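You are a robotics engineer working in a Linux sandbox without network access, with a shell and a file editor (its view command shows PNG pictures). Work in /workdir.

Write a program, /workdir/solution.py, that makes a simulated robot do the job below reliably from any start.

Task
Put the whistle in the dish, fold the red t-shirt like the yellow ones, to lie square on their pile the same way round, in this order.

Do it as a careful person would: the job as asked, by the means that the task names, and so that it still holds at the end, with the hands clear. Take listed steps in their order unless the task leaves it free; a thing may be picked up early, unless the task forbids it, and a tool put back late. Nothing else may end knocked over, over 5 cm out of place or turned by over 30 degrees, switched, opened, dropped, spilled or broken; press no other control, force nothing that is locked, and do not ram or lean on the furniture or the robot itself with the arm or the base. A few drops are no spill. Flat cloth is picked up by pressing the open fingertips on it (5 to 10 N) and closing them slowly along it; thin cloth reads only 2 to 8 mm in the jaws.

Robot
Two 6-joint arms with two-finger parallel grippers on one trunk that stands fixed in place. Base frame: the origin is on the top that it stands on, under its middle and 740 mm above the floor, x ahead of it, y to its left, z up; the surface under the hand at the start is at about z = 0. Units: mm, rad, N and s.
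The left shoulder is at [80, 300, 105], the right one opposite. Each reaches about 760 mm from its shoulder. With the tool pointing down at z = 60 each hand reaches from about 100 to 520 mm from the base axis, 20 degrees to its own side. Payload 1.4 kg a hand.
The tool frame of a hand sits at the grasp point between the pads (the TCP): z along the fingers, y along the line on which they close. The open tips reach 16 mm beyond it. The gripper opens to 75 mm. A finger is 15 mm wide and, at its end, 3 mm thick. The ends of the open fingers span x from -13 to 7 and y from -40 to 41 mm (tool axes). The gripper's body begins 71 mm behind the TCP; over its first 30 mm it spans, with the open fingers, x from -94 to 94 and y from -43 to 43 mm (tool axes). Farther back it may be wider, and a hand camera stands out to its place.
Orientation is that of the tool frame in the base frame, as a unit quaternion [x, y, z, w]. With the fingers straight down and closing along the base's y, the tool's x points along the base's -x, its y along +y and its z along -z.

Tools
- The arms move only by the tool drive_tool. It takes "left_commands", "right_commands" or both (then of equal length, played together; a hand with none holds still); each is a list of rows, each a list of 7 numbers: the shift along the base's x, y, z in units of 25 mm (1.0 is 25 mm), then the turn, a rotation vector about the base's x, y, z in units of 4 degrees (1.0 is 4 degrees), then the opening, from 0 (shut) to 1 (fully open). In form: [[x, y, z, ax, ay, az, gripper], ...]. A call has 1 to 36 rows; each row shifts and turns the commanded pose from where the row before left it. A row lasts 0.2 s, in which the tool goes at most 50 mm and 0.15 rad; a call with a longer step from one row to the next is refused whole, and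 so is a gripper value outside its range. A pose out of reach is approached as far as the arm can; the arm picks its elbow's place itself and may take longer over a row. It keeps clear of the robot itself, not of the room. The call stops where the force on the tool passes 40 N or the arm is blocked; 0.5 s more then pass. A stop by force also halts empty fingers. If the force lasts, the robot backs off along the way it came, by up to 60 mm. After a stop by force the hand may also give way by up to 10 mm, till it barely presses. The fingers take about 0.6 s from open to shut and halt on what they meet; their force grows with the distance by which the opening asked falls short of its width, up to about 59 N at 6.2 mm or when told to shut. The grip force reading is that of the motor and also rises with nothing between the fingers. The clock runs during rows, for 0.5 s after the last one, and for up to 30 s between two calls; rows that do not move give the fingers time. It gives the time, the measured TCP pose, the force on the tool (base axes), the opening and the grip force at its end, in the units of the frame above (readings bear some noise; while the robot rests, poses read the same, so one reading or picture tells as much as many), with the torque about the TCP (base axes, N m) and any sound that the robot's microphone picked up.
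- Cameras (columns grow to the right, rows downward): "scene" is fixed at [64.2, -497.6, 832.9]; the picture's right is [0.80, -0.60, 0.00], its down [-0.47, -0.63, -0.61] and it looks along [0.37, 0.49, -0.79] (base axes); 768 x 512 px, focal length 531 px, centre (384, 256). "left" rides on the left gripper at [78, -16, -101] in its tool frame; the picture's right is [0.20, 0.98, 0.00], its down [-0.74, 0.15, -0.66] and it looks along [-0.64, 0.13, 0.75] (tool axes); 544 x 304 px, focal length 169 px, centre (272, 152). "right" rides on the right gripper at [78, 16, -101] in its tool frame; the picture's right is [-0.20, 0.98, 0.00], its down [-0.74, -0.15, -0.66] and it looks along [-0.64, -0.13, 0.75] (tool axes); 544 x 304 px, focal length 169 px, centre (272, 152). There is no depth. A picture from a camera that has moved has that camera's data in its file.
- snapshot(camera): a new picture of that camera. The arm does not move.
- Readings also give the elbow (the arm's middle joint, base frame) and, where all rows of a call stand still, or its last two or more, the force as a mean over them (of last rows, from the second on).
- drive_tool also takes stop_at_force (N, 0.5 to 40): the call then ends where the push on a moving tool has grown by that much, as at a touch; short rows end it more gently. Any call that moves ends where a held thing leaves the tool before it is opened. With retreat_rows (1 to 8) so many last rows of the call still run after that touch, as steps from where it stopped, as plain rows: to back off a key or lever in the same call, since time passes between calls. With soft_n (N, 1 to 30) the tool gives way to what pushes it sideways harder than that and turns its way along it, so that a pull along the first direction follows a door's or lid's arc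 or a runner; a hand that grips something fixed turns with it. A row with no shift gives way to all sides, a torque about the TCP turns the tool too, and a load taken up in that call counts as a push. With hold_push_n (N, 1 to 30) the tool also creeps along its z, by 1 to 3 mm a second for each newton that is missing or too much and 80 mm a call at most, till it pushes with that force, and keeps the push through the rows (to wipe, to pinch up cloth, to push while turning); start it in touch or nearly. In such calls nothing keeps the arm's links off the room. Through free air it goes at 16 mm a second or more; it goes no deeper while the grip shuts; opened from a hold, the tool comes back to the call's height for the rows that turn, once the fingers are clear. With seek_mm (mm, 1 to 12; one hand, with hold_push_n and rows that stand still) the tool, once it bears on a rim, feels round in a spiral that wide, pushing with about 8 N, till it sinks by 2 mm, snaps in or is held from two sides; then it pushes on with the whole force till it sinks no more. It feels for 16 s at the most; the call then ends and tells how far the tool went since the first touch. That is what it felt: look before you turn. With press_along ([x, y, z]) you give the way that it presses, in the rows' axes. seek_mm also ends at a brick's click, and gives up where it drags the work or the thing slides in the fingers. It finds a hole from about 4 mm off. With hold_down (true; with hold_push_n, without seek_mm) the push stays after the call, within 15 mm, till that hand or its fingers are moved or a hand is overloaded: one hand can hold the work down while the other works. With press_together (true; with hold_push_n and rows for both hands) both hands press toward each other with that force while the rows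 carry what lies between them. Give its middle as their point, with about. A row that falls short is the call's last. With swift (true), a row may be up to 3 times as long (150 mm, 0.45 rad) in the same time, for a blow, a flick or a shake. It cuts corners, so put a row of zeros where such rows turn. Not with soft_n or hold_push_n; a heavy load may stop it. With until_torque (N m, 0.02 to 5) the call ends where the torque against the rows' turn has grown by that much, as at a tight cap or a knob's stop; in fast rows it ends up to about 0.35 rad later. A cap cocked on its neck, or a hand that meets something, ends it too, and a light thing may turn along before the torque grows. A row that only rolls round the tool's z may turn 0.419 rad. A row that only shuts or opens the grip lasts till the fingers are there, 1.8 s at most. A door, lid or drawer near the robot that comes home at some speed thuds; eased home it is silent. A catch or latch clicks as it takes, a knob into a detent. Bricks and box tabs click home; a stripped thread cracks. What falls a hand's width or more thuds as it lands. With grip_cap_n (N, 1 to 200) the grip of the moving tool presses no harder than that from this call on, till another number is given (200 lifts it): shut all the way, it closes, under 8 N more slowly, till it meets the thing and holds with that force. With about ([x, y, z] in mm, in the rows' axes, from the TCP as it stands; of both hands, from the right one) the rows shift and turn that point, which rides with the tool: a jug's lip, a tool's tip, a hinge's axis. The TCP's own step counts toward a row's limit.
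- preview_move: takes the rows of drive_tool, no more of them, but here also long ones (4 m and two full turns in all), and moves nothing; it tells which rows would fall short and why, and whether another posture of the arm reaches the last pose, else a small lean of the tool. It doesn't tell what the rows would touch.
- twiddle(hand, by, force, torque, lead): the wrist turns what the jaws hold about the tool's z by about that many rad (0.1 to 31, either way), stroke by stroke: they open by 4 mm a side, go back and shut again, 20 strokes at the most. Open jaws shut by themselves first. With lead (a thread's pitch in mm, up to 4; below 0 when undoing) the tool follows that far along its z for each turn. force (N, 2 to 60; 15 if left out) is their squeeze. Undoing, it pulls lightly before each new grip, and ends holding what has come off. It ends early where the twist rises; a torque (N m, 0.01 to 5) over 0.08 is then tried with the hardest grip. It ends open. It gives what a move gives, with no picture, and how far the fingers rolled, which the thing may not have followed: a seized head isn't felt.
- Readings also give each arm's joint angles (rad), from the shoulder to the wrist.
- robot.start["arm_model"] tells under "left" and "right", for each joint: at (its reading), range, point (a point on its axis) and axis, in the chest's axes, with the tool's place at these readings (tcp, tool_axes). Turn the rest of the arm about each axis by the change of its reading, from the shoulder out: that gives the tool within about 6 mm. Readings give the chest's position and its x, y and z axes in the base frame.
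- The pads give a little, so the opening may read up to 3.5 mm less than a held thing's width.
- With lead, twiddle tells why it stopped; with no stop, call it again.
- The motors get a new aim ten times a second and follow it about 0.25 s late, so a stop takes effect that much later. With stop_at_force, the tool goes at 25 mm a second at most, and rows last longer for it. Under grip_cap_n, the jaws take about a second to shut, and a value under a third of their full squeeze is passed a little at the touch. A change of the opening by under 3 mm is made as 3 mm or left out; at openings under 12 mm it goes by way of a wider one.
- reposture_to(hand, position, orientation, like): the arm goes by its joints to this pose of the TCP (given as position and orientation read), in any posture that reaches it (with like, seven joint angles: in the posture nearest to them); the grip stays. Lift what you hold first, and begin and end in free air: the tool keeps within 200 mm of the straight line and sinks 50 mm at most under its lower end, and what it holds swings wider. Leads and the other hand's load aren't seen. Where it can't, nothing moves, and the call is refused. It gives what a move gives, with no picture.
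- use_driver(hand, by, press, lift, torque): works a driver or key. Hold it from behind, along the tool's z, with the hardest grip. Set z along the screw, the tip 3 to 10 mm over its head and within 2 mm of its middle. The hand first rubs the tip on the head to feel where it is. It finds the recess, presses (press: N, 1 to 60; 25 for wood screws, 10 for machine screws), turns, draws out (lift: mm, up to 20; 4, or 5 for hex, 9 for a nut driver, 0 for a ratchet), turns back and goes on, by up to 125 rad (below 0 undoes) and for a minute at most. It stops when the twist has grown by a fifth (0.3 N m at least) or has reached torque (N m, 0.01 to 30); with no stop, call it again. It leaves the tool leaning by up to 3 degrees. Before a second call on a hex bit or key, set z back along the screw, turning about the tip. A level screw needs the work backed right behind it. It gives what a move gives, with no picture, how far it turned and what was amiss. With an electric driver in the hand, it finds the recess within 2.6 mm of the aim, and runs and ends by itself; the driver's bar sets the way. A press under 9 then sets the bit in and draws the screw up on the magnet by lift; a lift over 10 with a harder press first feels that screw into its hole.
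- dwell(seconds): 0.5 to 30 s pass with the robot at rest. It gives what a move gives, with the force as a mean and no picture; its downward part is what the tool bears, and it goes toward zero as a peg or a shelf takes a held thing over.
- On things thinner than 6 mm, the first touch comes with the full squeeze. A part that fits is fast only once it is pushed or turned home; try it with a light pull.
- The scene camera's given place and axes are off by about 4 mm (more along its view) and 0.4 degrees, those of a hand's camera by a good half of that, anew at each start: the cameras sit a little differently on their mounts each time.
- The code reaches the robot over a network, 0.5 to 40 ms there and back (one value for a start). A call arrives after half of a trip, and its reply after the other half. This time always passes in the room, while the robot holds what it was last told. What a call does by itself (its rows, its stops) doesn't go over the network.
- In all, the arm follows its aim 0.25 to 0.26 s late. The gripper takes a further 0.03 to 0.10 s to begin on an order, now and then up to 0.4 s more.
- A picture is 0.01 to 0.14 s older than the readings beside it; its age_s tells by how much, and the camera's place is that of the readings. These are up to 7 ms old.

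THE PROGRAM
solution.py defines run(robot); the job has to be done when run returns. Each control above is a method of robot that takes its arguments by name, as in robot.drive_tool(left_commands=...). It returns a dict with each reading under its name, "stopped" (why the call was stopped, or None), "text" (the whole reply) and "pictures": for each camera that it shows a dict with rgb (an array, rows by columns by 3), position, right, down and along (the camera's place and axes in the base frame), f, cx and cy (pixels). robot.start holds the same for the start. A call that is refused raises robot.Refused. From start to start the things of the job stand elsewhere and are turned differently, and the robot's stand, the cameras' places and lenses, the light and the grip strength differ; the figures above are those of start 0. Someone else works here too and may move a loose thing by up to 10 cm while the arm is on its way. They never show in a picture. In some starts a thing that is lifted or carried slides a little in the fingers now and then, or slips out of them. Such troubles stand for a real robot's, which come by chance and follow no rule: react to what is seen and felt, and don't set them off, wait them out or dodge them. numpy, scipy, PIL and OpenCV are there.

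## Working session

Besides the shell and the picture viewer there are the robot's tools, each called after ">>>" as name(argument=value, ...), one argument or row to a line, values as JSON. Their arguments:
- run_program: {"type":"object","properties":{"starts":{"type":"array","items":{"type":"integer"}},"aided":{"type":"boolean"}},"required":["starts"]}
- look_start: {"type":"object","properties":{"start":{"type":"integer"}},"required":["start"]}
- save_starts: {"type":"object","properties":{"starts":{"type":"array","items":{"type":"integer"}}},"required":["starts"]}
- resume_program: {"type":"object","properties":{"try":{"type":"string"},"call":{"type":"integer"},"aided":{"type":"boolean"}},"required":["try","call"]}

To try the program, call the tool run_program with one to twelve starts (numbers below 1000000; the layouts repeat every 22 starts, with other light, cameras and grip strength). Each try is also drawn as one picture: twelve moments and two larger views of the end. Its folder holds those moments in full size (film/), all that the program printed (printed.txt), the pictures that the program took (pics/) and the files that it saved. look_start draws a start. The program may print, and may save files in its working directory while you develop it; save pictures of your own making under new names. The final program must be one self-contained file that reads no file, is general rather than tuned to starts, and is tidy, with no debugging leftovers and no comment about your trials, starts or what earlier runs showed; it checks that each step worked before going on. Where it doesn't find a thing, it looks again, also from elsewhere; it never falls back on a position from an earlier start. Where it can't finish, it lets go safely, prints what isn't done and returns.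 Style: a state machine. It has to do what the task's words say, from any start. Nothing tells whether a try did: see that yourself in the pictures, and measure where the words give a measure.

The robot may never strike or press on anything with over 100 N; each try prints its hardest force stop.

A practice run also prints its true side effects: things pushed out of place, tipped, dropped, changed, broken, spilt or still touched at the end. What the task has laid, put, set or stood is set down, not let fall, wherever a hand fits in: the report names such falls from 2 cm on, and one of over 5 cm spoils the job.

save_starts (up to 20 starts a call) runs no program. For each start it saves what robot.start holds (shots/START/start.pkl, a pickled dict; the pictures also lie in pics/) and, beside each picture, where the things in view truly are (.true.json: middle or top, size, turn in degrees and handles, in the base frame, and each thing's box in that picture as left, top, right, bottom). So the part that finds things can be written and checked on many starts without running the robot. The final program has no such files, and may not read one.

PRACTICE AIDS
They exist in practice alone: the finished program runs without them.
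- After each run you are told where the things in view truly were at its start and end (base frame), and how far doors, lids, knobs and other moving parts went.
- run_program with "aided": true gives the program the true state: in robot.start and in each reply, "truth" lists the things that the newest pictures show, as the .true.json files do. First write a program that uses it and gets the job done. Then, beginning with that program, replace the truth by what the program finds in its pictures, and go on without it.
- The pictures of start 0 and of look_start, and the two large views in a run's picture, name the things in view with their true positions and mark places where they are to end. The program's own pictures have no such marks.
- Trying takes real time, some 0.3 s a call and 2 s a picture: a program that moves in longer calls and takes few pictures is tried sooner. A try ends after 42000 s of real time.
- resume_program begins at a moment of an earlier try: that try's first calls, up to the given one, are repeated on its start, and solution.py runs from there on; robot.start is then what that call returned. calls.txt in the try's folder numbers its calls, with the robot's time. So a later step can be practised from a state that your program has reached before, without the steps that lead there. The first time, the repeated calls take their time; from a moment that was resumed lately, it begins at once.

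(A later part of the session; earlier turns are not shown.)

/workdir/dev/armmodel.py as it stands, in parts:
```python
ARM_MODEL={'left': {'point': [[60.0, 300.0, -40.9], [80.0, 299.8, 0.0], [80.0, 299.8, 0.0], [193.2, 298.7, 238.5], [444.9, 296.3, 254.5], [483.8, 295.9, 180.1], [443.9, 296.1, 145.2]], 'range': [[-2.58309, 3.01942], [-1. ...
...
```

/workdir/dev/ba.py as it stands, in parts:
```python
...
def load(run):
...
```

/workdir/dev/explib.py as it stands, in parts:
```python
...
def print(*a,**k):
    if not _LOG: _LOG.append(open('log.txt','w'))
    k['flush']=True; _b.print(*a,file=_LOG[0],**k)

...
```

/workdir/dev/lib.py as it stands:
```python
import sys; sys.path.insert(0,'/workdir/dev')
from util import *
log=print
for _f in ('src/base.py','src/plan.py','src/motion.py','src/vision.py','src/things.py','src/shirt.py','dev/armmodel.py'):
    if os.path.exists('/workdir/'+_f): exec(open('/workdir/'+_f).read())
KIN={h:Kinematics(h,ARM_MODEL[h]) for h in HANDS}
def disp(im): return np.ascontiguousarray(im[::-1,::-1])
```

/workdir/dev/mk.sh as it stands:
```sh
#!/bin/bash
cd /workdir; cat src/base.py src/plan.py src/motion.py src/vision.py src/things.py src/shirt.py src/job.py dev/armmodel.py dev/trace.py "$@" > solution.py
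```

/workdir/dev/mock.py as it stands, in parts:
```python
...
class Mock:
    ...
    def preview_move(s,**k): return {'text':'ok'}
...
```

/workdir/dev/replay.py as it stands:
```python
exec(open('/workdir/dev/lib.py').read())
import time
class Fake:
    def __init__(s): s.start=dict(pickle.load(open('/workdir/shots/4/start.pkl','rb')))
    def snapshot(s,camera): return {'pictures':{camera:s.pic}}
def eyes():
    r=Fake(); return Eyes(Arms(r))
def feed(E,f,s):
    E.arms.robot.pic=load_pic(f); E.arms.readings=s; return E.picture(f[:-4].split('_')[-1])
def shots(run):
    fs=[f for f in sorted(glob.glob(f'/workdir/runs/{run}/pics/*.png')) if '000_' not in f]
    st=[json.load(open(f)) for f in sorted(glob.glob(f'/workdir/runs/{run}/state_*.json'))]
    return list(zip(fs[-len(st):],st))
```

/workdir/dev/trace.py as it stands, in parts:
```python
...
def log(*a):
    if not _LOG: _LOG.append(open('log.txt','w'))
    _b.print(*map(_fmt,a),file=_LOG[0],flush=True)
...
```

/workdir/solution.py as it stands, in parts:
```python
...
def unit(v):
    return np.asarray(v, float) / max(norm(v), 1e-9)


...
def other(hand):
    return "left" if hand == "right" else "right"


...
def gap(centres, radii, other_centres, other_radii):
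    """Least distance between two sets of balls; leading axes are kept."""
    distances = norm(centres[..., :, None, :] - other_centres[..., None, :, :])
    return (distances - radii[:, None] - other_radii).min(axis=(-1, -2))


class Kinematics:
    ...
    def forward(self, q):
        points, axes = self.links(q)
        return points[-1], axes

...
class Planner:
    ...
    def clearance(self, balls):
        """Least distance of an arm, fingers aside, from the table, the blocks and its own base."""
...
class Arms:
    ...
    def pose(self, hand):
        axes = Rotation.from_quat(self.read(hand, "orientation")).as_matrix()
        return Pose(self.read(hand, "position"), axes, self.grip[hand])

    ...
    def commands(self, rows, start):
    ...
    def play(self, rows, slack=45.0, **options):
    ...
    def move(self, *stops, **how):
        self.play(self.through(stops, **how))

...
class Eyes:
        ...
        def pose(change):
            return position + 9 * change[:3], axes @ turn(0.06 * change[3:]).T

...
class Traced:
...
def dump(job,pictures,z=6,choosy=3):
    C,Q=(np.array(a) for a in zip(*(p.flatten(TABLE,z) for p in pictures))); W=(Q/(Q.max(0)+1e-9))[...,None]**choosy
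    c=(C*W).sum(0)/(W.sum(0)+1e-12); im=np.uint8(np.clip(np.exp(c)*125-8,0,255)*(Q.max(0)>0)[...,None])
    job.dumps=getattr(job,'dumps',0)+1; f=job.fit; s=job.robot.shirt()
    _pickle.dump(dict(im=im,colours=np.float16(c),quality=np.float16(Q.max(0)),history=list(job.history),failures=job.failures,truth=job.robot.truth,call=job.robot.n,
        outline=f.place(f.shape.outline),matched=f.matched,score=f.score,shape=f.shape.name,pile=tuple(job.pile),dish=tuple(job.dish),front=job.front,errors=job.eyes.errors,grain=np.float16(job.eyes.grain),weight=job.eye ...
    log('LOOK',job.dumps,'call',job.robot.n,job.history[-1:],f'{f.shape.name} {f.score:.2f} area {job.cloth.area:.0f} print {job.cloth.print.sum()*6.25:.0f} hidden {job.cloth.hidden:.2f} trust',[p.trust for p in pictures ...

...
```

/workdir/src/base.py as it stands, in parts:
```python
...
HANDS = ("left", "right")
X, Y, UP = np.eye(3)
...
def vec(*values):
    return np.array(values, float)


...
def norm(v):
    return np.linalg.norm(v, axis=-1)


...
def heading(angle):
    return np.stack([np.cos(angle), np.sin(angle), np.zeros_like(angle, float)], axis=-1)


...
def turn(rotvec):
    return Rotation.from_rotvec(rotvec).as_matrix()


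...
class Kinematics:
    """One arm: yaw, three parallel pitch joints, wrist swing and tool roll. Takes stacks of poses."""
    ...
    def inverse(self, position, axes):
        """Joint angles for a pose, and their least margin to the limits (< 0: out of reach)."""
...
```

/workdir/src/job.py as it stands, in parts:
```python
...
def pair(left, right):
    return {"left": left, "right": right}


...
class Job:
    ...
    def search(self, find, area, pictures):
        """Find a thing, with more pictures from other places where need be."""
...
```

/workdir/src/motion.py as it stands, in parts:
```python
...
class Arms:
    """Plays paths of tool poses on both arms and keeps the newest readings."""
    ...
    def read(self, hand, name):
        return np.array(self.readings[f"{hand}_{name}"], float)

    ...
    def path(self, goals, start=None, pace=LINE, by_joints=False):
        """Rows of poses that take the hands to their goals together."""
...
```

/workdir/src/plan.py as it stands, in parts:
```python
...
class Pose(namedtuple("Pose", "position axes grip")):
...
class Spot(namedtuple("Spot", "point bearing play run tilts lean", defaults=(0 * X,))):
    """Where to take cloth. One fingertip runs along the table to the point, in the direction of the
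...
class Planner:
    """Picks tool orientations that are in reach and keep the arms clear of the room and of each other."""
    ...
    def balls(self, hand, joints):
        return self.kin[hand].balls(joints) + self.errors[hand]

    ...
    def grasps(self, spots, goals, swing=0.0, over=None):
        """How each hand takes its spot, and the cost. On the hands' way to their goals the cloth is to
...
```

```bash
cd /workdir && cat > dev/gaps2.py <<'EOF'
exec(open('/workdir/dev/replay.py').read())
import re
out=[]; R=Kinematics.RADII
for d in [d for r in sys.argv[1].split(',') for d in sorted(glob.glob(f'/workdir/runs/{r}_start*'))]:
    txt=open(d+'/log.txt').read()
    for m in re.finditer(r'STATE (fold_in_half|stack)\n(.*?)(?=STATE|\Z)',txt,re.S):
        b=m.group(2); a=re.search(r'snap (\d+) left \n  aim left (\S+) (\S+) miss (\S+).*\n.*\n  aim right (\S+) (\S+) miss (\S+).*\n(.*)\n(.*)',b)
        if not a: continue
        st=json.load(open(f'{d}/state_{int(a.group(1)):03d}.json')); g=a.groups(); A=Arms.__new__(Arms); A.kin=KIN; A.plan=Planner(ARM_MODEL)
        A.aim={h:Pose(vec(*st[h+'_position']),Rotation.from_quat(st[h+'_orientation']).as_matrix(),0) for h in HANDS}
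        down={h:Pose(A.aim[h].position+(vec(*eval(s))+vec(*eval(mi)))*vec(1,1,0)-60*UP,turn(-np.radians(eval(tw)))@A.aim[h].axes,0) for h,(s,tw,mi) in zip(HANDS,(g[1:4],g[4:7]))}
        rows=[A.aim]+A.path({h:p._replace(position=p.position+22*UP) for h,p in down.items()},pace=(25,.14)); rows+=A.path(down,rows[-1],pace=(8.1,.14))
        B=[KIN[h].balls(np.array([KIN[h].inverse(*r[h][:2])[0] for r in rows])) for h in HANDS]
        def G(i,j):
            D=norm(B[0][i][:,:,None]-B[1][j][:,None])-R[:,None]-R; return round(D.min()),tuple(map(int,np.unravel_index(D.argmin(),D.shape)))
        k=np.arange(len(rows))
        out.append((G(k,np.maximum(k-2,0)),G(k,np.maximum(k-3,0)),G(k,k),d[-3:],m.group(1),re.findall(r'row \d: the arm would meet the other',g[7])))
for o in sorted(out): print(*o)
EOF
python3 dev/gaps2.py 057
```

```text
(-15, (2, 22, 19)) (-15, (3, 22, 19)) (9, (5, 22, 19)) 231 stack ['row 1: the arm would meet the other']
(-6, (3, 22, 18)) (-7, (5, 22, 18)) (0, (3, 22, 18)) 235 stack ['row 2: the arm would meet the other']
(-3, (2, 22, 18)) (-5, (3, 22, 18)) (17, (5, 22, 17)) 231 stack []
(14, (2, 22, 19)) (13, (4, 22, 19)) (27, (5, 22, 17)) 239 stack ['row 2: the arm would meet the other', 'row 2: the arm would meet the other']
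(14, (3, 22, 19)) (11, (5, 22, 19)) (23, (4, 22, 19)) 231 stack ['row 2: the arm would meet the other', 'row 2: the arm would meet the other']
(15, (5, 22, 19)) (14, (5, 22, 19)) (20, (5, 22, 19)) 236 stack []
(19, (2, 7, 13)) (18, (3, 7, 13)) (24, (0, 7, 13)) 234 fold_in_half ['row 3: the arm would meet the other']
(20, (2, 7, 13)) (18, (3, 7, 13)) (29, (0, 7, 13)) 240 stack ['row 3: the arm would meet the other']
(20, (2, 22, 18)) (19, (3, 22, 18)) (34, (5, 22, 18)) 241 stack []
(21, (2, 8, 13)) (19, (3, 8, 13)) (33, (0, 9, 13)) 238 fold_in_half []
(21, (2, 22, 18)) (20, (3, 22, 18)) (36, (3, 22, 18)) 240 stack ['row 2: the arm would meet the other']
(22, (2, 22, 19)) (22, (4, 22, 19)) (31, (3, 22, 19)) 231 stack ['row 3: the arm would meet the other', 'row 3: the arm would meet the other']
(23, (2, 22, 18)) (22, (4, 22, 18)) (32, (0, 22, 18)) 239 stack []
(23, (2, 22, 19)) (23, (3, 22, 19)) (37, (0, 8, 13)) 235 fold_in_half []
(23, (3, 22, 18)) (23, (5, 22, 18)) (27, (5, 22, 18)) 237 stack []
(23, (4, 22, 18)) (22, (5, 22, 18)) (28, (5, 22, 18)) 235 stack []
(24, (1, 22, 19)) (24, (1, 22, 19)) (26, (0, 22, 19)) 234 stack []
(24, (3, 22, 18)) (24, (5, 22, 18)) (31, (3, 22, 18)) 233 stack []
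(26, (2, 7, 13)) (24, (3, 7, 13)) (30, (0, 7, 13)) 238 fold_in_half []
(26, (2, 7, 13)) (25, (3, 7, 13)) (34, (0, 7, 13)) 241 fold_in_half []
(26, (2, 7, 13)) (26, (3, 7, 13)) (30, (0, 7, 13)) 234 fold_in_half ['row 3: the arm would meet the other', 'row 3: the arm would meet the other']
(26, (2, 22, 18)) (26, (2, 22, 18)) (31, (0, 7, 13)) 233 fold_in_half []
(27, (1, 22, 18)) (27, (1, 22, 18)) (28, (0, 22, 18)) 232 stack []
(27, (2, 7, 13)) (26, (3, 7, 13)) (39, (0, 7, 13)) 232 fold_in_half []
(28, (2, 22, 18)) (28, (2, 22, 18)) (35, (0, 22, 18)) 238 stack []
(28, (4, 21, 19)) (27, (3, 7, 13)) (24, (2, 21, 19)) 237 fold_in_half ['row 4: the arm would meet the other']
(31, (2, 7, 13)) (29, (3, 7, 13)) (36, (0, 7, 13)) 231 fold_in_half []
(32, (0, 7, 13)) (32, (0, 7, 13)) (32, (0, 7, 13)) 235 fold_in_half []
(33, (2, 7, 13)) (32, (3, 7, 13)) (37, (0, 7, 13)) 240 fold_in_half ['row 4: the arm would meet the other']
(34, (2, 7, 13)) (32, (3, 7, 13)) (36, (3, 21, 19)) 237 fold_in_half []
(34, (2, 7, 13)) (33, (3, 7, 13)) (49, (0, 7, 13)) 232 fold_in_half []
(35, (2, 8, 13)) (32, (3, 8, 13)) (36, (0, 7, 13)) 231 fold_in_half []
(38, (4, 22, 19)) (35, (5, 22, 19)) (43, (3, 21, 19)) 236 fold_in_half ['row 4: the arm would meet the other']
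(39, (5, 22, 19)) (38, (5, 22, 19)) (43, (2, 22, 19)) 239 fold_in_half []
(40, (1, 22, 18)) (40, (1, 22, 18)) (43, (0, 22, 18)) 238 stack []
(40, (2, 6, 14)) (40, (3, 6, 14)) (42, (0, 22, 19)) 232 stack []
(40, (3, 22, 19)) (40, (4, 22, 19)) (46, (4, 22, 19)) 236 fold_in_half []
(45, (2, 22, 19)) (45, (2, 22, 19)) (52, (4, 22, 19)) 230 fold_in_half []
(45, (3, 22, 19)) (45, (4, 22, 19)) (51, (1, 22, 19)) 230 stack []
(51, (3, 22, 19)) (51, (5, 22, 19)) (57, (2, 22, 19)) 230 fold_in_half []
(61, (3, 22, 19)) (60, (5, 22, 19)) (65, (2, 22, 19)) 230 stack []
```

```bash
cd /workdir && python3 - <<'EOF'
s=open('dev/gaps2.py').read()
s=s.replace("out=[]; ","CASES=[]; out=[]; ").replace("        def G(i,j):","        CASES.append((int(d[-3:]),'other arm' in g[7],round(st['left_gripper_width']/75,2),[[KIN[h].inverse(*r[h][:2])[0].round(4).tolist() for r in rows] for h in HANDS]))\n        def G(i,j):").replace("for o in sorted(out): print(*o)","open('/tmp/cases.py','w').write('CASES='+repr(CASES)+'\\n')")
import sys; sys.argv=['x','057']; exec(s)
EOF
cat > dev/exp9.py <<'EOF'
def run(robot):
    raw=robot; robot=Traced(robot); A=Arms(robot); K=A.kin; R=Kinematics.RADII
    seed=int(abs(robot.start['pictures']['scene']['position'][0])*10+abs(robot.start['pictures']['scene']['position'][1])*1000); rng=np.random.default_rng(seed)
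    up={h:Pose(*K[h].forward(vec(0.1 if h=='left' else 0.1,0,1.4,1.3,0,0)),.3) for h in HANDS}
    A.move(up,pace=A.QUICK,by_joints=True)
    q0={h:K[h].inverse(*up[h][:2])[0] for h in HANDS}
    def g(ql,qr): return gap(K['left'].balls(ql),R,K['right'].balls(qr),R)
    def preview(path,grip):
        F={h:K[h].forward(path[h]) for h in HANDS}
        rows=[{h:Pose(F[h][0][k],F[h][1][k],grip) for h in HANDS} for k in range(len(path['left']))]
        try: return raw.preview_move(**A.commands(rows,A.aim))['text']
        except robot.Refused as e: return 'REFUSED '+str(e)
    t=np.linspace(0,1,7)[1:,None]; first=[]; out=[]
    for grip in (0.75,0.0):
        A.play([{h:p._replace(grip=grip) for h,p in A.aim.items()}])
        for s,meet,w,Q in CASES:
            path={h:np.vstack([q0[h]+(np.array(q[0])-q0[h])*t,q[1:]]) for h,q in zip(HANDS,Q)}
            first.append((s,meet,grip,preview(path,grip)))
        t0=_time.time(); n=0
        while n<350 and _time.time()-t0<250:
            Q=CASES[rng.integers(len(CASES))][3]; P={}; AX={}; common=vec(rng.normal(0,20),rng.uniform(-120,200)*(rng.random()<.5),rng.uniform(0,200)*(rng.random()<.6)); q1={}
            for h,q in zip(HANDS,Q):
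                p,ax=K[h].forward(np.array(q[-1])); P[h]=p+common+rng.normal(0,15,3); AX[h]=turn(rng.normal(0,.18,3))@ax; q1[h],m=K[h].inverse(P[h],AX[h])
                if m<.06 or A.plan.clearance(K[h].balls(q1[h]))<5: break
            else:
                if not -25<g(q1['left'],q1['right'])<15: continue
                m=HANDS[rng.integers(2)]; d=unit(rng.normal(0,1,3)+.8*unit(P[m]-P[other(m)]))
                ps=P[m]+np.outer(np.linspace(120,0,31),d); q,mg=K[m].inverse(ps,np.repeat(AX[m][None],31,0))
                if mg.min()<.05 or A.plan.clearance(K[m].balls(q)).min()<0: continue
                s={m:q[0],other(m):q1[other(m)]}; pre={h:q0[h]+(s[h]-q0[h])*t for h in HANDS}
                if g(pre['left'],pre['right']).min()<45: continue
                path={m:np.vstack([pre[m],q[1:]]),other(m):np.vstack([pre[other(m)],np.repeat(s[other(m)][None],30,0)])}
                out.append(dict(text=preview(path,grip),grip=grip,path={h:np.float32(path[h]) for h in HANDS})); n+=1
    _pickle.dump(dict(out=out,first=first,model=robot.start['arm_model'],aim={h:tuple(A.aim[h]) for h in HANDS},pose={h:tuple(A.pose(h)) for h in HANDS}),open('previews.pkl','wb'))
    log('done',len(out))
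EOF
dev/mk.sh /tmp/cases.py dev/exp9.py; python3 -c "import ast;ast.parse(open('solution.py').read())"; wc -c solution.py
```

```text
121104 solution.py
```

>>> run_program(
  starts=[231,234,235,236,237,240],
  aided=true,
)

```text
start 231: the program ran to its end; ended at 84 s after 785 calls; force stops 0; side effects: none; picture: runs/058_start231/film.png
truly, at the start (base frame, mm): whistle middle [512.0, 131.0, 11.0], turned 83.0 degrees; dish top [513.0, 259.0, 4.0], turned 98.0 degrees; red t-shirt middle [372.0, -365.0, 28.0], its own corners (two of the hem, then the upper outer ends) [[392.0, -308.0, 36.0], [398.0, -365.0, 1.0], [348.0, -414.0, 1.0], [363.0, -258.0, 15.0]], the middle of its top edge [314.0, -349.0, 2.0], 20% lying open; folded yellow t-shirt middle [304.0, 216.0, 39.0], turned 101.0 degrees; folded yellow t-shirt middle [299.0, 213.0, 18.0], turned 100.0 degrees; dish middle [513.0, 259.0, 9.0], turned 98.0 degrees; laundry board middle [303.0, 218.0, 4.0], turned 100.0 degrees
truly, at the end (base frame, mm): whistle middle [512.0, 131.0, 11.0], turned 83.0 degrees; dish top [513.0, 259.0, 4.0], turned 98.0 degrees; red t-shirt middle [372.0, -365.0, 28.0], its own corners (two of the hem, then the upper outer ends) [[392.0, -308.0, 36.0], [398.0, -365.0, 1.0], [348.0, -414.0, 1.0], [363.0, -258.0, 15.0]], the middle of its top edge [314.0, -349.0, 2.0], 20% lying open; folded yellow t-shirt middle [304.0, 216.0, 39.0], turned 101.0 degrees; folded yellow t-shirt middle [299.0, 213.0, 18.0], turned 100.0 degrees; laundry board middle [303.0, 218.0, 4.0], turned 100.0 degrees; dish middle [513.0, 259.0, 9.0], turned 98.0 degrees

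start 234: the program ran to its end; ended at 85 s after 785 calls; force stops 0; side effects: none; picture: runs/058_start234/film.png
truly, at the start (base frame, mm): whistle middle [481.0, 145.0, 11.0], turned 117.0 degrees; dish top [509.0, 265.0, 4.0], turned 18.0 degrees; red t-shirt middle [352.0, -320.0, 28.0], its own corners (two of the hem, then the upper outer ends) [[348.0, -260.0, 36.0], [375.0, -310.0, 1.0], [348.0, -374.0, 1.0], [301.0, -225.0, 15.0]], the middle of its top edge [292.0, -328.0, 2.0], 20% lying open; folded yellow t-shirt middle [292.0, 208.0, 39.0], turned 87.0 degrees; dish middle [509.0, 265.0, 9.0], turned 18.0 degrees; folded yellow t-shirt middle [289.0, 214.0, 18.0], turned 86.0 degrees; laundry board middle [291.0, 210.0, 4.0], turned 86.0 degrees
truly, at the end (base frame, mm): whistle middle [481.0, 145.0, 11.0], turned 117.0 degrees; dish top [509.0, 265.0, 4.0], turned 18.0 degrees; red t-shirt middle [352.0, -320.0, 28.0], its own corners (two of the hem, then the upper outer ends) [[348.0, -260.0, 36.0], [375.0, -310.0, 1.0], [348.0, -374.0, 1.0], [301.0, -225.0, 15.0]], the middle of its top edge [292.0, -328.0, 2.0], 20% lying open; folded yellow t-shirt middle [292.0, 208.0, 39.0], turned 87.0 degrees; folded yellow t-shirt middle [289.0, 214.0, 18.0], turned 86.0 degrees; laundry board middle [291.0, 210.0, 4.0], turned 86.0 degrees; dish middle [509.0, 265.0, 9.0], turned 18.0 degrees

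start 235: the program ran to its end; ended at 66 s after 785 calls; force stops 0; side effects: none; picture: runs/058_start235/film.png
truly, at the start (base frame, mm): whistle middle [513.0, 160.0, 11.0], turned 110.0 degrees; dish top [523.0, 291.0, 4.0], turned 91.0 degrees; red t-shirt middle [409.0, -349.0, 28.0], its own corners (two of the hem, then the upper outer ends) [[401.0, -289.0, 36.0], [432.0, -337.0, 1.0], [409.0, -404.0, 1.0], [352.0, -258.0, 15.0]], the middle of its top edge [350.0, -361.0, 2.0], 20% lying open; dish middle [523.0, 291.0, 9.0], turned 91.0 degrees; folded yellow t-shirt middle [285.0, 182.0, 39.0], turned 83.0 degrees; folded yellow t-shirt middle [283.0, 191.0, 18.0], turned 82.0 degrees; laundry board middle [284.0, 183.0, 4.0], turned 82.0 degrees
truly, at the end (base frame, mm): whistle middle [513.0, 160.0, 11.0], turned 110.0 degrees; dish top [523.0, 291.0, 4.0], turned 91.0 degrees; red t-shirt middle [409.0, -349.0, 28.0], its own corners (two of the hem, then the upper outer ends) [[401.0, -289.0, 36.0], [432.0, -337.0, 1.0], [409.0, -404.0, 1.0], [352.0, -258.0, 15.0]], the middle of its top edge [350.0, -361.0, 2.0], 20% lying open; folded yellow t-shirt middle [285.0, 182.0, 39.0], turned 83.0 degrees; folded yellow t-shirt middle [283.0, 191.0, 18.0], turned 82.0 degrees; dish middle [523.0, 291.0, 9.0], turned 91.0 degrees; laundry board middle [284.0, 183.0, 4.0], turned 82.0 degrees

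start 236: the program ran to its end; ended at 68 s after 785 calls; force stops 0; side effects: none; picture: runs/058_start236/film.png
truly, at the start (base frame, mm): whistle middle [514.0, 116.0, 11.0], turned 83.0 degrees; dish top [521.0, 293.0, 4.0], turned 102.0 degrees; red t-shirt middle [303.0, -384.0, 28.0], its own corners (two of the hem, then the upper outer ends) [[305.0, -324.0, 36.0], [328.0, -376.0, 1.0], [295.0, -438.0, 1.0], [262.0, -285.0, 15.0]], the middle of its top edge [243.0, -386.0, 2.0], 20% lying open; folded yellow t-shirt middle [296.0, 243.0, 39.0], turned 89.0 degrees; folded yellow t-shirt middle [293.0, 247.0, 18.0], turned 88.0 degrees; laundry board middle [295.0, 244.0, 4.0], turned 88.0 degrees; dish middle [521.0, 293.0, 9.0], turned 102.0 degrees
truly, at the end (base frame, mm): whistle middle [514.0, 116.0, 11.0], turned 83.0 degrees; dish top [521.0, 293.0, 4.0], turned 102.0 degrees; red t-shirt middle [303.0, -384.0, 28.0], its own corners (two of the hem, then the upper outer ends) [[305.0, -324.0, 36.0], [328.0, -376.0, 1.0], [295.0, -438.0, 1.0], [262.0, -285.0, 15.0]], the middle of its top edge [243.0, -386.0, 2.0], 20% lying open; folded yellow t-shirt middle [296.0, 243.0, 39.0], turned 89.0 degrees; folded yellow t-shirt middle [293.0, 247.0, 18.0], turned 88.0 degrees; laundry board middle [295.0, 244.0, 4.0], turned 88.0 degrees; dish middle [521.0, 293.0, 9.0], turned 102.0 degrees

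start 237: the program ran to its end; ended at 71 s after 785 calls; force stops 0; side effects: none; picture: runs/058_start237/film.png
truly, at the start (base frame, mm): whistle middle [532.0, 151.0, 11.0], turned 69.0 degrees; dish top [520.0, 258.0, 4.0], turned 89.0 degrees; red t-shirt middle [416.0, -367.0, 28.0], its own corners (two of the hem, then the upper outer ends) [[412.0, -307.0, 36.0], [439.0, -357.0, 1.0], [413.0, -421.0, 1.0], [365.0, -272.0, 15.0]], the middle of its top edge [356.0, -375.0, 2.0], 20% lying open; folded yellow t-shirt middle [299.0, 209.0, 39.0], turned 82.0 degrees; folded yellow t-shirt middle [297.0, 219.0, 18.0], turned 81.0 degrees; dish middle [520.0, 258.0, 9.0], turned 89.0 degrees; laundry board middle [298.0, 211.0, 4.0], turned 82.0 degrees
truly, at the end (base frame, mm): whistle middle [532.0, 151.0, 11.0], turned 69.0 degrees; dish top [520.0, 258.0, 4.0], turned 89.0 degrees; red t-shirt middle [416.0, -367.0, 28.0], its own corners (two of the hem, then the upper outer ends) [[412.0, -307.0, 36.0], [439.0, -357.0, 1.0], [413.0, -421.0, 1.0], [365.0, -272.0, 15.0]], the middle of its top edge [356.0, -375.0, 2.0], 20% lying open; folded yellow t-shirt middle [299.0, 209.0, 39.0], turned 82.0 degrees; folded yellow t-shirt middle [297.0, 219.0, 18.0], turned 81.0 degrees; laundry board middle [298.0, 211.0, 4.0], turned 82.0 degrees; dish middle [520.0, 258.0, 9.0], turned 89.0 degrees

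start 240: the program ran to its end; ended at 96 s after 785 calls; force stops 0; side effects: none; picture: runs/058_start240/film.png
truly, at the start (base frame, mm): whistle middle [525.0, 163.0, 11.0], turned 112.0 degrees; dish top [531.0, 320.0, 4.0], turned 90.0 degrees; red t-shirt middle [366.0, -228.0, 28.0], its own corners (two of the hem, then the upper outer ends) [[368.0, -168.0, 36.0], [391.0, -220.0, 1.0], [358.0, -282.0, 1.0], [324.0, -129.0, 15.0]], the middle of its top edge [306.0, -230.0, 2.0], 20% lying open; folded yellow t-shirt middle [309.0, 268.0, 39.0], turned 88.0 degrees; folded yellow t-shirt middle [306.0, 273.0, 18.0], turned 88.0 degrees; laundry board middle [308.0, 269.0, 4.0], turned 88.0 degrees; dish middle [531.0, 320.0, 9.0], turned 90.0 degrees
truly, at the end (base frame, mm): whistle middle [525.0, 163.0, 11.0], turned 112.0 degrees; dish top [531.0, 320.0, 4.0], turned 90.0 degrees; red t-shirt middle [366.0, -228.0, 28.0], its own corners (two of the hem, then the upper outer ends) [[368.0, -168.0, 36.0], [391.0, -220.0, 1.0], [358.0, -282.0, 1.0], [324.0, -129.0, 15.0]], the middle of its top edge [306.0, -230.0, 2.0], 20% lying open; folded yellow t-shirt middle [309.0, 268.0, 39.0], turned 88.0 degrees; folded yellow t-shirt middle [306.0, 273.0, 18.0], turned 88.0 degrees; laundry board middle [308.0, 269.0, 4.0], turned 88.0 degrees; dish middle [531.0, 320.0, 9.0], turned 90.0 degrees
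```

```bash
cd /workdir && dev/mk.sh; cat > dev/pv.py <<'EOF'
exec(open('/workdir/dev/lib.py').read())
import re,collections
R=Kinematics.RADII; DS={int(d[-3:]):pickle.load(open(d+'/previews.pkl','rb')) for d in sorted(glob.glob('/workdir/runs/058_start*'))}
for s,D in DS.items(): print(s,[D['model'][h]['point'][0] for h in HANDS])
n=len(D['first'])
for i in range(n//2):
    f=lambda t:(re.findall(r'row (\d+): the arm would meet the other',t)+['.'])[0]
    print(D['first'][i][:2],' '.join('%2s'%f(DS[s]['first'][i][3]) for s in DS),'|',' '.join('%2s'%f(DS[s]['first'][i+n//2][3]) for s in DS))
res=collections.defaultdict(list)
for s,D in DS.items():
    for o in D['out']:
        m=re.search(r'row (\d+): the arm would meet the other',o['text'])
        if not m: res['none'].append(0); continue
        k=int(m.group(1))-1; B=[KIN[h].balls(np.float64(o['path'][h][k])) for h in HANDS]; G=norm(B[0][:,None]-B[1])-R[:,None]-R
        res[tuple(map(int,np.unravel_index(G.argmin(),G.shape)))].append(G.min()); res[s,o['grip']].append(G.min())
for k,v in res.items():
    if len(v)>12: print(k,len(v),np.percentile(v,(5,50,95,100)).round())
EOF
python3 dev/pv.py
```

```text
231 [[60.0, 300.0, -40.9], [60.0, -300.0, -40.9]]
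234 [[60.0, 300.0, -40.9], [60.0, -300.0, -40.9]]
235 [[60.0, 300.0, -40.9], [60.0, -300.0, -40.9]]
236 [[60.0, 300.0, -40.9], [60.0, -300.0, -40.9]]
237 [[60.0, 300.0, -40.9], [60.0, -300.0, -40.9]]
240 [[60.0, 300.0, -40.9], [60.0, -300.0, -40.9]]
(230, False)  .  .  .  .  .  . |  .  .  .  .  .  .
(230, False)  .  .  .  .  .  . |  .  .  .  .  .  .
(230, False)  .  .  .  .  .  . |  .  .  .  .  .  .
(230, False)  .  .  .  .  .  . |  .  .  .  .  .  .
(231, False)  .  .  .  .  .  . |  .  .  .  .  .  .
(231, True)  5  5  5  5  5  5 |  5  5  5  5  5  5
(231, True)  5  5  5  5  5  5 |  5  5  5  5  5  5
(231, True)  .  .  .  .  .  . |  .  .  .  .  .  .
(231, False)  .  .  .  .  .  . |  .  .  .  .  .  .
(231, False)  .  .  .  .  .  . |  .  .  .  .  .  .
(232, False)  .  .  .  .  .  . |  .  .  .  .  .  .
(232, False)  .  .  .  .  .  . |  .  .  .  .  .  .
(232, False)  .  .  .  .  .  . |  .  .  .  .  .  .
(232, False)  .  .  .  .  .  . |  .  .  .  .  .  .
(233, False)  .  .  .  .  .  . |  .  .  .  .  .  .
(233, False)  .  .  .  .  .  . |  .  .  .  .  .  .
(234, True)  .  .  .  .  .  . |  .  .  .  .  .  .
(234, True)  .  .  .  .  .  . |  .  .  .  .  .  .
(234, False)  .  .  .  .  .  . |  .  .  .  .  .  .
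(235, False)  .  .  .  .  .  . |  .  .  .  .  .  .
(235, True)  .  .  .  .  .  . |  .  .  .  .  .  .
(235, False)  .  .  .  .  .  . |  .  .  .  .  .  .
(235, False)  .  .  .  .  .  . |  .  .  .  .  .  .
(236, True)  .  .  .  .  .  . |  .  .  .  .  .  .
(236, False)  .  .  .  .  .  . |  .  .  .  .  .  .
(236, False)  .  .  .  .  .  . |  .  .  .  .  .  .
(237, True)  5  5  5  5  5  5 |  5  5  5  5  5  5
(237, False)  .  .  .  .  .  . |  .  .  .  .  .  .
(237, False)  .  .  .  .  .  . |  .  .  .  .  .  .
(238, False)  5  5  5  5  5  5 |  5  5  5  5  5  5
(238, False)  .  .  .  .  .  . |  .  .  .  .  .  .
(238, False)  .  .  .  .  .  . |  .  .  .  .  .  .
(238, False)  .  .  .  .  .  . |  .  .  .  .  .  .
(239, False)  .  .  .  .  .  . |  .  .  .  .  .  .
(239, True)  .  .  .  .  .  . |  .  .  .  .  .  .
(239, False)  .  .  .  .  .  . |  .  .  .  .  .  .
(240, True)  .  .  .  .  .  . |  .  .  .  .  .  .
(240, True)  5  5  5  5  5  5 |  5  5  5  5  5  5
(240, True)  .  .  .  .  .  . |  .  .  .  .  .  .
(241, False)  5  5  5  5  5  5 |  5  5  5  5  5  5
(241, False)  .  .  .  .  .  . |  .  .  .  .  .  .
none 3832 [0. 0. 0. 0.]
(22, 14) 207 [-14.  -6.  -1.   1.]
(231, 0.75) 26 [-13.  -4.   3.   9.]
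(7, 13) 23 [-0.  5. 22. 26.]
(231, 0.0) 29 [-13.  -5.  25.  26.]
(22, 18) 23 [-16.   6.  18.  23.]
(234, 0.75) 27 [-15.  -7.  11.  18.]
(234, 0.0) 27 [-15.  -3.  18.  27.]
(235, 0.75) 39 [-13.  -6.  13.  32.]
(235, 0.0) 26 [-13.  -6.  15.  17.]
(236, 0.75) 34 [-12.  -4.  17.  17.]
(236, 0.0) 32 [-12.  -5.  19.  21.]
(237, 0.75) 33 [-18.  -6.   8.  23.]
(237, 0.0) 33 [-14.  -6.  10.  19.]
(240, 0.75) 27 [-13.  -1.  24.  26.]
(240, 0.0) 35 [-17.  -6.  20.  27.]
```

```bash
cd /workdir && python3 - <<'EOF'
import pickle,re,collections
D=pickle.load(open('runs/058_start234/previews.pkl','rb'))
c=collections.Counter(re.sub(r'[-\d.]+(, [-\d.]+)*','N',o['text'])[:260] for o in D['out'])
for k,v in c.most_common(8): print(v,repr(k))
for o in D['out'][:4]: print(o['text'])
for i in (16,17,20,23): print(D['first'][i])
EOF
```

```text
642 'every row is in reach'
31 'right hand would fall short: row N (row N: the arm would meet the other arm; short by N mm and N rad; another posture of the arm reaches the last pose)'
23 'left hand would fall short: row N (row N: the arm would meet the other arm; short by N mm and N rad; another posture of the arm reaches the last pose)'
4 "right hand would fall short: row N (row N: the arm would meet the robot's body; short by N mm and N rad; another posture of the arm reaches the last pose)"
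every row is in reach
every row is in reach
every row is in reach
every row is in reach
(234, True, 0.75, 'every row is in reach')
(234, True, 0.75, 'every row is in reach')
(235, True, 0.75, 'every row is in reach')
(236, True, 0.75, 'every row is in reach')
```

```bash
cd /workdir && cat > dev/costmap.py <<'EOF'
exec(open('/workdir/dev/lib.py').read()); exec(open('/workdir/src/job.py').read())
P=Planner(ARM_MODEL); R=Kinematics.RADII; M=float(os.environ.get('M',35))
Planner.crowding=lambda s,a,b:np.maximum(M-gap(a[...,2:,:],R[2:],b[...,2:,:],R[2:]),0)/(M/35*11)
def show(kind,yaw,half,skew):
    print(kind,'yaw',yaw,'half',half,'skew',skew); yaw=np.radians(yaw)
    for x in (220,240,260,280,300):
        line=[]
        for y in (70,35,0,-35,-70,-105):
            side,along=heading(yaw-np.pi/2),heading(yaw); c=vec(x,y,0)
            if kind=='half': spots={h:Spot(c+s*half*side,yaw+np.pi+skew,.25,47.,(.17,.08,0),.25*side*(s<0)) for h,s in pair(1,-1).items()}; later=({h:vec(265+s*60,-150,20) for h,s in pair(1,-1).items()},0,-along)
            else: spots={h:Spot(c+s*half*side,yaw+np.pi+skew,.15,54.,(.28,.2),side*(.45 if s<0 else -.25)) for h,s in pair(1,-1).items()}; later=({h:vec(370,230+s*60,70) for h,s in pair(1,-1).items()},np.pi-yaw,-along)
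            g,cost=P.grasps(spots,*later); B=[KIN[h].balls(KIN[h].inverse(*g[h].pose[:2])[0]) for h in HANDS]
            line.append('%4.1f g%3.0f c%3.0f %+.1f %+.1f'%(cost,gap(B[0],R,B[1],R),P.clearance(B[1]),*(g[h].pose.axes[:,2]@side for h in HANDS)))
        print(x,' | '.join(line))
for a in sys.argv[1:]: k,*v=a.split(','); show(k,*map(float,v))
EOF
python3 dev/costmap.py half,87,52,.1 half,87,58,.1 stack,86,60,.17; M=50 python3 dev/costmap.py half,87,58,.1 stack,86,60,.17
```

```text
half yaw 87.0 half 52.0 skew 0.1
220  1.2 g 20 c 13 -0.4 +0.6 |  1.3 g 18 c 20 -0.4 +0.6 |  2.9 g 20 c 13 -0.4 +0.0 |  2.7 g 24 c  8 -0.4 +0.0 |  1.1 g 42 c -0 -0.4 +0.6 |  0.9 g 35 c -2 -0.4 +0.7
240  1.1 g 19 c 25 -0.4 +0.6 |  1.3 g 24 c 25 -0.4 +0.6 |  2.5 g 20 c 10 -0.3 +0.2 |  2.5 g 20 c 10 -0.3 +0.2 |  1.1 g 39 c -0 -0.4 +0.6 |  1.0 g 33 c -2 -0.4 +0.7
260  1.2 g 28 c 24 -0.4 +0.6 |  1.2 g 22 c 25 -0.4 +0.6 |  1.8 g 27 c 26 -0.4 +0.4 |  1.8 g 27 c 23 -0.4 +0.4 |  1.2 g 38 c  3 -0.4 +0.6 |  1.1 g 32 c  5 -0.3 +0.7
280  1.2 g 26 c 24 -0.4 +0.6 |  1.0 g 24 c 25 -0.4 +0.7 |  1.0 g 33 c 18 -0.4 +0.7 |  1.0 g 33 c 18 -0.4 +0.7 |  1.1 g 32 c 18 -0.3 +0.7 |  2.4 g 15 c 24 -0.2 +0.6
300  1.3 g 24 c 25 -0.3 +0.6 |  1.0 g 27 c 25 -0.4 +0.7 |  1.1 g 32 c 25 -0.3 +0.7 |  1.1 g 32 c 25 -0.3 +0.7 |  2.3 g 17 c 24 -0.2 +0.6 |  3.4 g  8 c 25 +0.3 +0.7
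half yaw 87.0 half 58.0 skew 0.1
220  0.9 g 19 c 24 -0.4 +0.5 |  1.1 g 25 c 34 -0.4 +0.5 |  2.8 g 20 c 16 -0.4 -0.1 |  2.8 g 20 c 16 -0.4 -0.1 |  1.1 g 53 c -1 -0.4 +0.6 |  0.9 g 33 c -1 -0.4 +0.5
240  1.0 g 27 c 41 -0.4 +0.5 |  1.2 g 21 c 44 -0.4 +0.5 |  2.1 g 24 c 19 -0.4 +0.1 |  1.9 g 26 c 19 -0.4 +0.1 |  1.1 g 51 c -0 -0.4 +0.6 |  1.0 g 31 c -1 -0.4 +0.5
260  1.0 g 25 c 44 -0.4 +0.5 |  1.1 g 26 c 40 -0.4 +0.5 |  1.7 g 30 c 21 -0.4 +0.3 |  1.7 g 30 c 21 -0.4 +0.3 |  1.1 g 36 c -1 -0.4 +0.5 |  1.0 g 29 c  3 -0.3 +0.5
280  1.1 g 24 c 42 -0.4 +0.5 |  1.0 g 25 c 29 -0.4 +0.5 |  0.9 g 30 c 18 -0.4 +0.5 |  1.0 g 29 c 18 -0.3 +0.5 |  1.0 g 29 c 18 -0.3 +0.5 |  1.4 g 26 c 24 -0.2 +0.6
300  1.2 g 27 c 44 -0.3 +0.5 |  1.1 g 24 c 25 -0.3 +0.7 |  1.0 g 31 c 35 -0.3 +0.5 |  1.1 g 30 c 25 -0.2 +0.7 |  1.4 g 26 c 24 -0.2 +0.6 |  2.7 g 16 c 25 +0.3 +0.7
stack yaw 86.0 half 60.0 skew 0.17
220  1.2 g 11 c 17 -0.3 +0.6 |  1.3 g 18 c 26 -0.4 +0.5 |  3.6 g 12 c 26 -0.5 +0.0 |  3.1 g 17 c 12 -0.3 -0.0 |  1.4 g 55 c-13 -0.4 +0.7 |  0.3 g 38 c -3 -0.4 +0.6
240  0.8 g 11 c 15 -0.2 +0.7 |  1.6 g 20 c 36 -0.3 +0.5 |  2.4 g 14 c 34 -0.4 +0.1 |  2.3 g 21 c 15 -0.3 +0.1 |  1.3 g 55 c-13 -0.4 +0.7 |  0.3 g 38 c -3 -0.4 +0.6
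260  1.1 g 10 c 24 -0.2 +0.7 |  1.4 g 15 c 40 -0.3 +0.5 |  2.0 g 15 c 16 -0.4 +0.3 |  1.6 g 28 c 15 -0.4 +0.3 |  1.1 g 55 c-12 -0.4 +0.7 |  0.4 g 32 c -3 -0.3 +0.6
280  0.9 g 12 c 26 -0.2 +0.7 |  0.7 g 20 c 29 -0.3 +0.6 |  0.4 g 26 c 17 -0.4 +0.5 |  0.4 g 31 c 16 -0.3 +0.6 |  0.5 g 36 c 10 -0.3 +0.6 |  0.8 g 28 c 11 -0.2 +0.7
300  1.1 g 17 c 26 -0.2 +0.7 |  0.6 g 24 c 26 -0.3 +0.7 |  0.4 g 31 c 26 -0.3 +0.7 |  0.4 g 34 c 31 -0.3 +0.6 |  0.6 g 30 c 26 -0.2 +0.7 |  2.2 g 15 c 26 -0.1 +0.7
half yaw 87.0 half 58.0 skew 0.1
220  1.7 g 27 c 28 -0.4 +0.5 |  1.9 g 29 c 13 -0.3 +0.6 |  3.3 g 20 c 16 -0.4 -0.1 |  3.3 g 20 c 16 -0.4 -0.1 |  1.2 g 53 c -1 -0.4 +0.6 |  1.2 g 46 c -3 -0.4 +0.7
240  1.2 g 35 c 24 -0.4 +0.6 |  1.5 g 39 c 24 -0.4 +0.6 |  2.7 g 24 c 19 -0.4 +0.1 |  2.7 g 26 c 19 -0.4 +0.1 |  1.3 g 51 c -0 -0.4 +0.6 |  1.2 g 44 c -3 -0.4 +0.7
260  1.4 g 33 c 24 -0.4 +0.6 |  1.6 g 37 c 24 -0.4 +0.6 |  2.5 g 33 c 31 -0.4 +0.4 |  2.4 g 33 c 22 -0.4 +0.4 |  1.4 g 49 c  1 -0.4 +0.6 |  1.2 g 43 c  1 -0.3 +0.7
280  1.5 g 36 c 24 -0.4 +0.6 |  1.3 g 40 c 24 -0.4 +0.6 |  1.4 g 44 c 23 -0.4 +0.6 |  1.4 g 40 c 20 -0.3 +0.6 |  1.4 g 46 c  8 -0.3 +0.7 |  2.2 g 24 c 16 -0.2 +0.7
300  1.6 g 35 c 24 -0.3 +0.6 |  1.3 g 38 c 25 -0.3 +0.6 |  1.2 g 42 c 25 -0.3 +0.7 |  2.0 g 30 c 25 -0.2 +0.7 |  2.2 g 24 c 25 -0.2 +0.7 |  3.2 g  7 c 25 -0.1 +0.7
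stack yaw 86.0 half 60.0 skew 0.17
220  2.0 g 11 c 17 -0.3 +0.6 |  2.0 g 27 c  9 -0.4 +0.6 |  4.1 g 12 c 26 -0.5 +0.0 |  3.5 g 17 c 12 -0.3 -0.0 |  1.4 g 55 c-13 -0.4 +0.7 |  0.8 g 52 c  5 -0.4 +0.7
240  1.7 g 11 c 15 -0.2 +0.7 |  2.3 g 33 c  6 -0.4 +0.7 |  3.0 g 14 c 34 -0.4 +0.1 |  2.9 g 21 c 15 -0.3 +0.1 |  1.3 g 55 c-13 -0.4 +0.7 |  0.3 g 51 c -4 -0.4 +0.7
260  1.9 g 10 c 24 -0.2 +0.7 |  2.2 g 15 c 40 -0.3 +0.5 |  2.5 g 10 c 24 -0.4 +0.3 |  2.4 g 28 c 15 -0.4 +0.3 |  1.1 g 55 c-12 -0.4 +0.7 |  0.5 g 46 c -3 -0.3 +0.7
280  1.7 g 12 c 26 -0.2 +0.7 |  1.5 g 38 c  5 -0.4 +0.7 |  1.2 g 34 c  7 -0.3 +0.7 |  1.2 g 40 c 15 -0.3 +0.6 |  0.6 g 52 c  3 -0.3 +0.7 |  1.6 g 28 c 11 -0.2 +0.7
300  1.9 g 17 c 26 -0.2 +0.7 |  0.9 g 35 c 24 -0.3 +0.7 |  0.6 g 40 c 24 -0.3 +0.7 |  0.5 g 46 c 26 -0.3 +0.7 |  1.5 g 30 c 26 -0.2 +0.7 |  2.7 g 15 c 26 -0.1 +0.7
```

```bash
cd /workdir && cat dev/mock.py
```

```text
"""Kinematics-only stand-in for the robot with a flat picture world, to catch errors before a slow run."""
import pickle, json, sys, numpy as np, importlib.util, os, cv2, glob, time
from scipy.spatial.transform import Rotation
sys.path[:0]=['/workdir/src','/workdir/dev']
from base import Kinematics, vec, gap
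from armmodel import ARM_MODEL
from util import load_pic
KIN={h:Kinematics(h,ARM_MODEL[h]) for h in ('left','right')}
CAM={'left':(vec(78,-16,-100.3),vec(.203,.979,0),vec(-.643,.133,.754)),'right':(vec(77.7,14.8,-100.5),vec(-.203,.979,0),vec(-.643,-.133,.754))}
def H(c,z): 
    K=np.array([[c['f'],0,c['cx']-.5],[0,c['f'],c['cy']-.5],[0,0,1]]); R=np.array([c['right'],c['down'],c['along']])
    return K@R@np.array([[1,0,0],[0,1,0],[0,0,z]]-np.outer(c['position'],[0,0,1]))
rng=np.random.default_rng(0); g=cv2.GaussianBlur(rng.normal(0,1,(700,400)),(0,0),2.5); TEX=np.uint8(np.dstack([125+g/g.std()*5]*3)); FRONT=float(os.environ.get('FRONT',570))
TEX[:,int((FRONT+100)/2):]=(170,120,80); TM=np.array([[2,0,-100],[0,2,-850],[0,0,1.]])
RED,WHITE,YEL=(170,55,45),(215,205,195),(190,150,40)
def rect(x,y,a,b,yaw=0): 
    c,s=np.cos(yaw),np.sin(yaw); return np.array([(a,b),(-a,b),(-a,-b),(a,-b)])/2@np.array([[c,s],[-s,c]])+(x,y)
def render(c,things,size):
    im=cv2.warpPerspective(TEX,H(c,0)@TM,size,borderValue=(150,100,70))
    for poly,z,col in things:
        uv=H(c,z)@np.c_[poly,np.ones(len(poly))].T
        if uv[2].min()>5: cv2.fillPoly(im,[np.int32((uv[:2]/uv[2]).T*16)],col,cv2.LINE_AA,4)
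        else:
            m=np.zeros((700,400),np.uint8); cv2.fillPoly(m,[np.int32((poly-(-100,-850))/2)],255); m=cv2.warpPerspective(m,H(c,z)@TM,size); im[m>127]=col
    return im
PX,PY=eval(os.environ.get('PILE','285,209'))
class Refused(Exception): pass
class Mock:
    Refused=Refused
    def __init__(s,m):
        s.start=pickle.load(open(f'/workdir/shots/4/start.pkl','rb')); s.start['truth']=None; s.start['time']=10.*int(os.environ.get('STEP',0))
        s.r={k:v for k,v in s.start.items()}; s.pre={}; s.k=int(os.environ.get('STEP',0)); s.held=False; s.cam=load_pic('/workdir/shots/0/pics/000_scene.png')
        y=min(PY-88-45,60)-30; yf=min(y,-25)
        S=lambda sh,x,y:(sh.corners[:,:2]+(x,y),5,RED); pr=lambda x,y,z=5:(rect(x,y,70,70),z,WHITE)
        heap=[(rect(390,-380,170,170,.5),5,RED)]
        s.seq=[heap,heap,[(rect(330,y-400,120,330,.1),5,RED)],[(np.array([(330,y),(270,y-200),(330,y-470),(390,y-200)])-(0,110),5,RED)],[S(m.HEM_RIGHT,130,y-470)],[S(m.BY_SLEEVES,130,y-225),pr(220,y-225)],
               [S(m.HEM_LEFT,130,y+15)],[S(m.SIDEWAYS,245,y+20)],[S(m.SIDEWAYS,245,y+20),pr(245,y-250)],[(np.maximum(m.SIDEWAYS.corners[:,:2],(-92,-999))+(245,yf+24),5,RED)],
               [(rect(240,yf+24-215,164,425,-.06),5,RED)],[(rect(240,min(PY-88-38,35)-108,178,222,-.06),5,RED)],[(rect(PX,PY,222,185),58,RED),pr(PX+40,PY,58)]]
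    def drive_tool(s,left_commands=None,right_commands=None,swift=False,**kw):
        r=dict(s.r); QS={h:[KIN[h].from_readings(r[h+'_joint angles'])] for h in KIN}; s.n=getattr(s,'n',0)+1
        if left_commands and right_commands: assert len(left_commands)==len(right_commands)
        for h,rows in (('left',left_commands),('right',right_commands)):
            if not rows: continue
            assert 1<=len(rows)<=36
            p=np.array(r[h+'_position'],float); R=Rotation.from_quat(r[h+'_orientation'])
            p[2]-=s.pre.pop(h,0)
            if kw.get('hold_push_n'): s.pre[h]=12 if kw['hold_push_n']>4 else 6
            for row in rows:
                d=np.array(row[:3])*25; rv=np.radians(np.array(row[3:6])*4); f=3 if swift else 1
                assert np.linalg.norm(d)<=50*f and np.linalg.norm(rv)<=.15*f and 0<=row[6]<=1,(d,rv)
                p=p+d; R=Rotation.from_rotvec(rv)*R
                q,mg=KIN[h].inverse(p,R.as_matrix())
                QS[h].append(q)
                if mg<0 and (q[2]<.45 or np.delete(np.minimum(q-KIN[h].low,KIN[h].high-q),2).min()<0): print('MOCK unreachable',h,p.round(),q.round(2))
            q=q.copy(); q[[0,4,5]]*=KIN[h].sign; q[4]+=np.pi/2; r[h+'_joint angles']=list(np.insert(q,2,0))
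            r[h+'_position']=list(map(float,p.round(1))); r[h+'_orientation']=list(map(float,R.as_quat())); r[h+'_gripper_width']=max(17 if s.k==0 else 4,75*row[6]); r[h+'_grip_force']=15 if row[6]==0 else 0
        BL={h:KIN[h].balls(np.array(QS[h])) for h in KIN}; RR=Kinematics.RADII; G=gap(BL['left'],RR,BL['right'],RR)
        C=min((np.linalg.norm(np.maximum(np.abs(b[:,3:-2]-(PX,PY,0))-(114,94,50),0),axis=-1)-RR[3:-2]).min() for b in BL.values())
        S=min(gap(b[:,13:],RR[13:],b[:,:6],RR[:6]).min() for b in BL.values())
        if G.min()<22 or C<10 or S<12: print(f'MOCK step {s.k} call {s.n}: arms {G.min():.0f} (row {G.argmin()}/{len(G)-1}) pile {C:.0f} self {S:.0f}')
        held=r['left_grip_force']+r['right_grip_force']>5
        if s.held and not held: s.k=min(s.k+1,len(s.seq)-1)
        s.held=held
        r['time']=round(r['time']+.5+.2*len(rows or left_commands),1); r['pictures']={}
        r['stopped']=None; r['text']=''; s.r=r
        return s.r
    def snapshot(s,camera):
        s.n=getattr(s,'n',0)+1
        things=[(rect(PX,PY,270,220),8,(200,150,100))]+[(rect(PX,PY,216,178),z,YEL) for z in (14,30,46)]+[(rect(PX+50,PY,60,90),46,WHITE),(rect(506,265,100,70),16,(210,210,210)),
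                (rect(506,265,51,19) if s.k else rect(488,130,51,19,1),11,(230,110,40))]+s.seq[12 if s.k==11 and s.held and s.r['left_position'][1]>PY else s.k]
        if camera=='scene': c=dict(s.cam); c['rgb']=render(c,things,(768,512))
        else:
            p=np.array(s.r[camera+'_position']); R=Rotation.from_quat(s.r[camera+'_orientation']).as_matrix(); o,r,a=CAM[camera]
            c=dict(position=p+R@o,right=R@r,down=R@np.cross(a,r),along=R@a,f=169,cx=272,cy=152); c['rgb']=render(c,things,(544,304))
        return {'stopped':None,'pictures':{camera:c}}
    def dwell(s,seconds): return s.r
    def preview_move(s,**k): return {'text':'ok'}
if __name__=='__main__':
    spec=importlib.util.spec_from_file_location('sol','/workdir/solution.py'); m=importlib.util.module_from_spec(spec); spec.loader.exec_module(m)
    os.makedirs('/tmp/mock',exist_ok=True); os.chdir('/tmp/mock')
    m.run(Mock(m))
```

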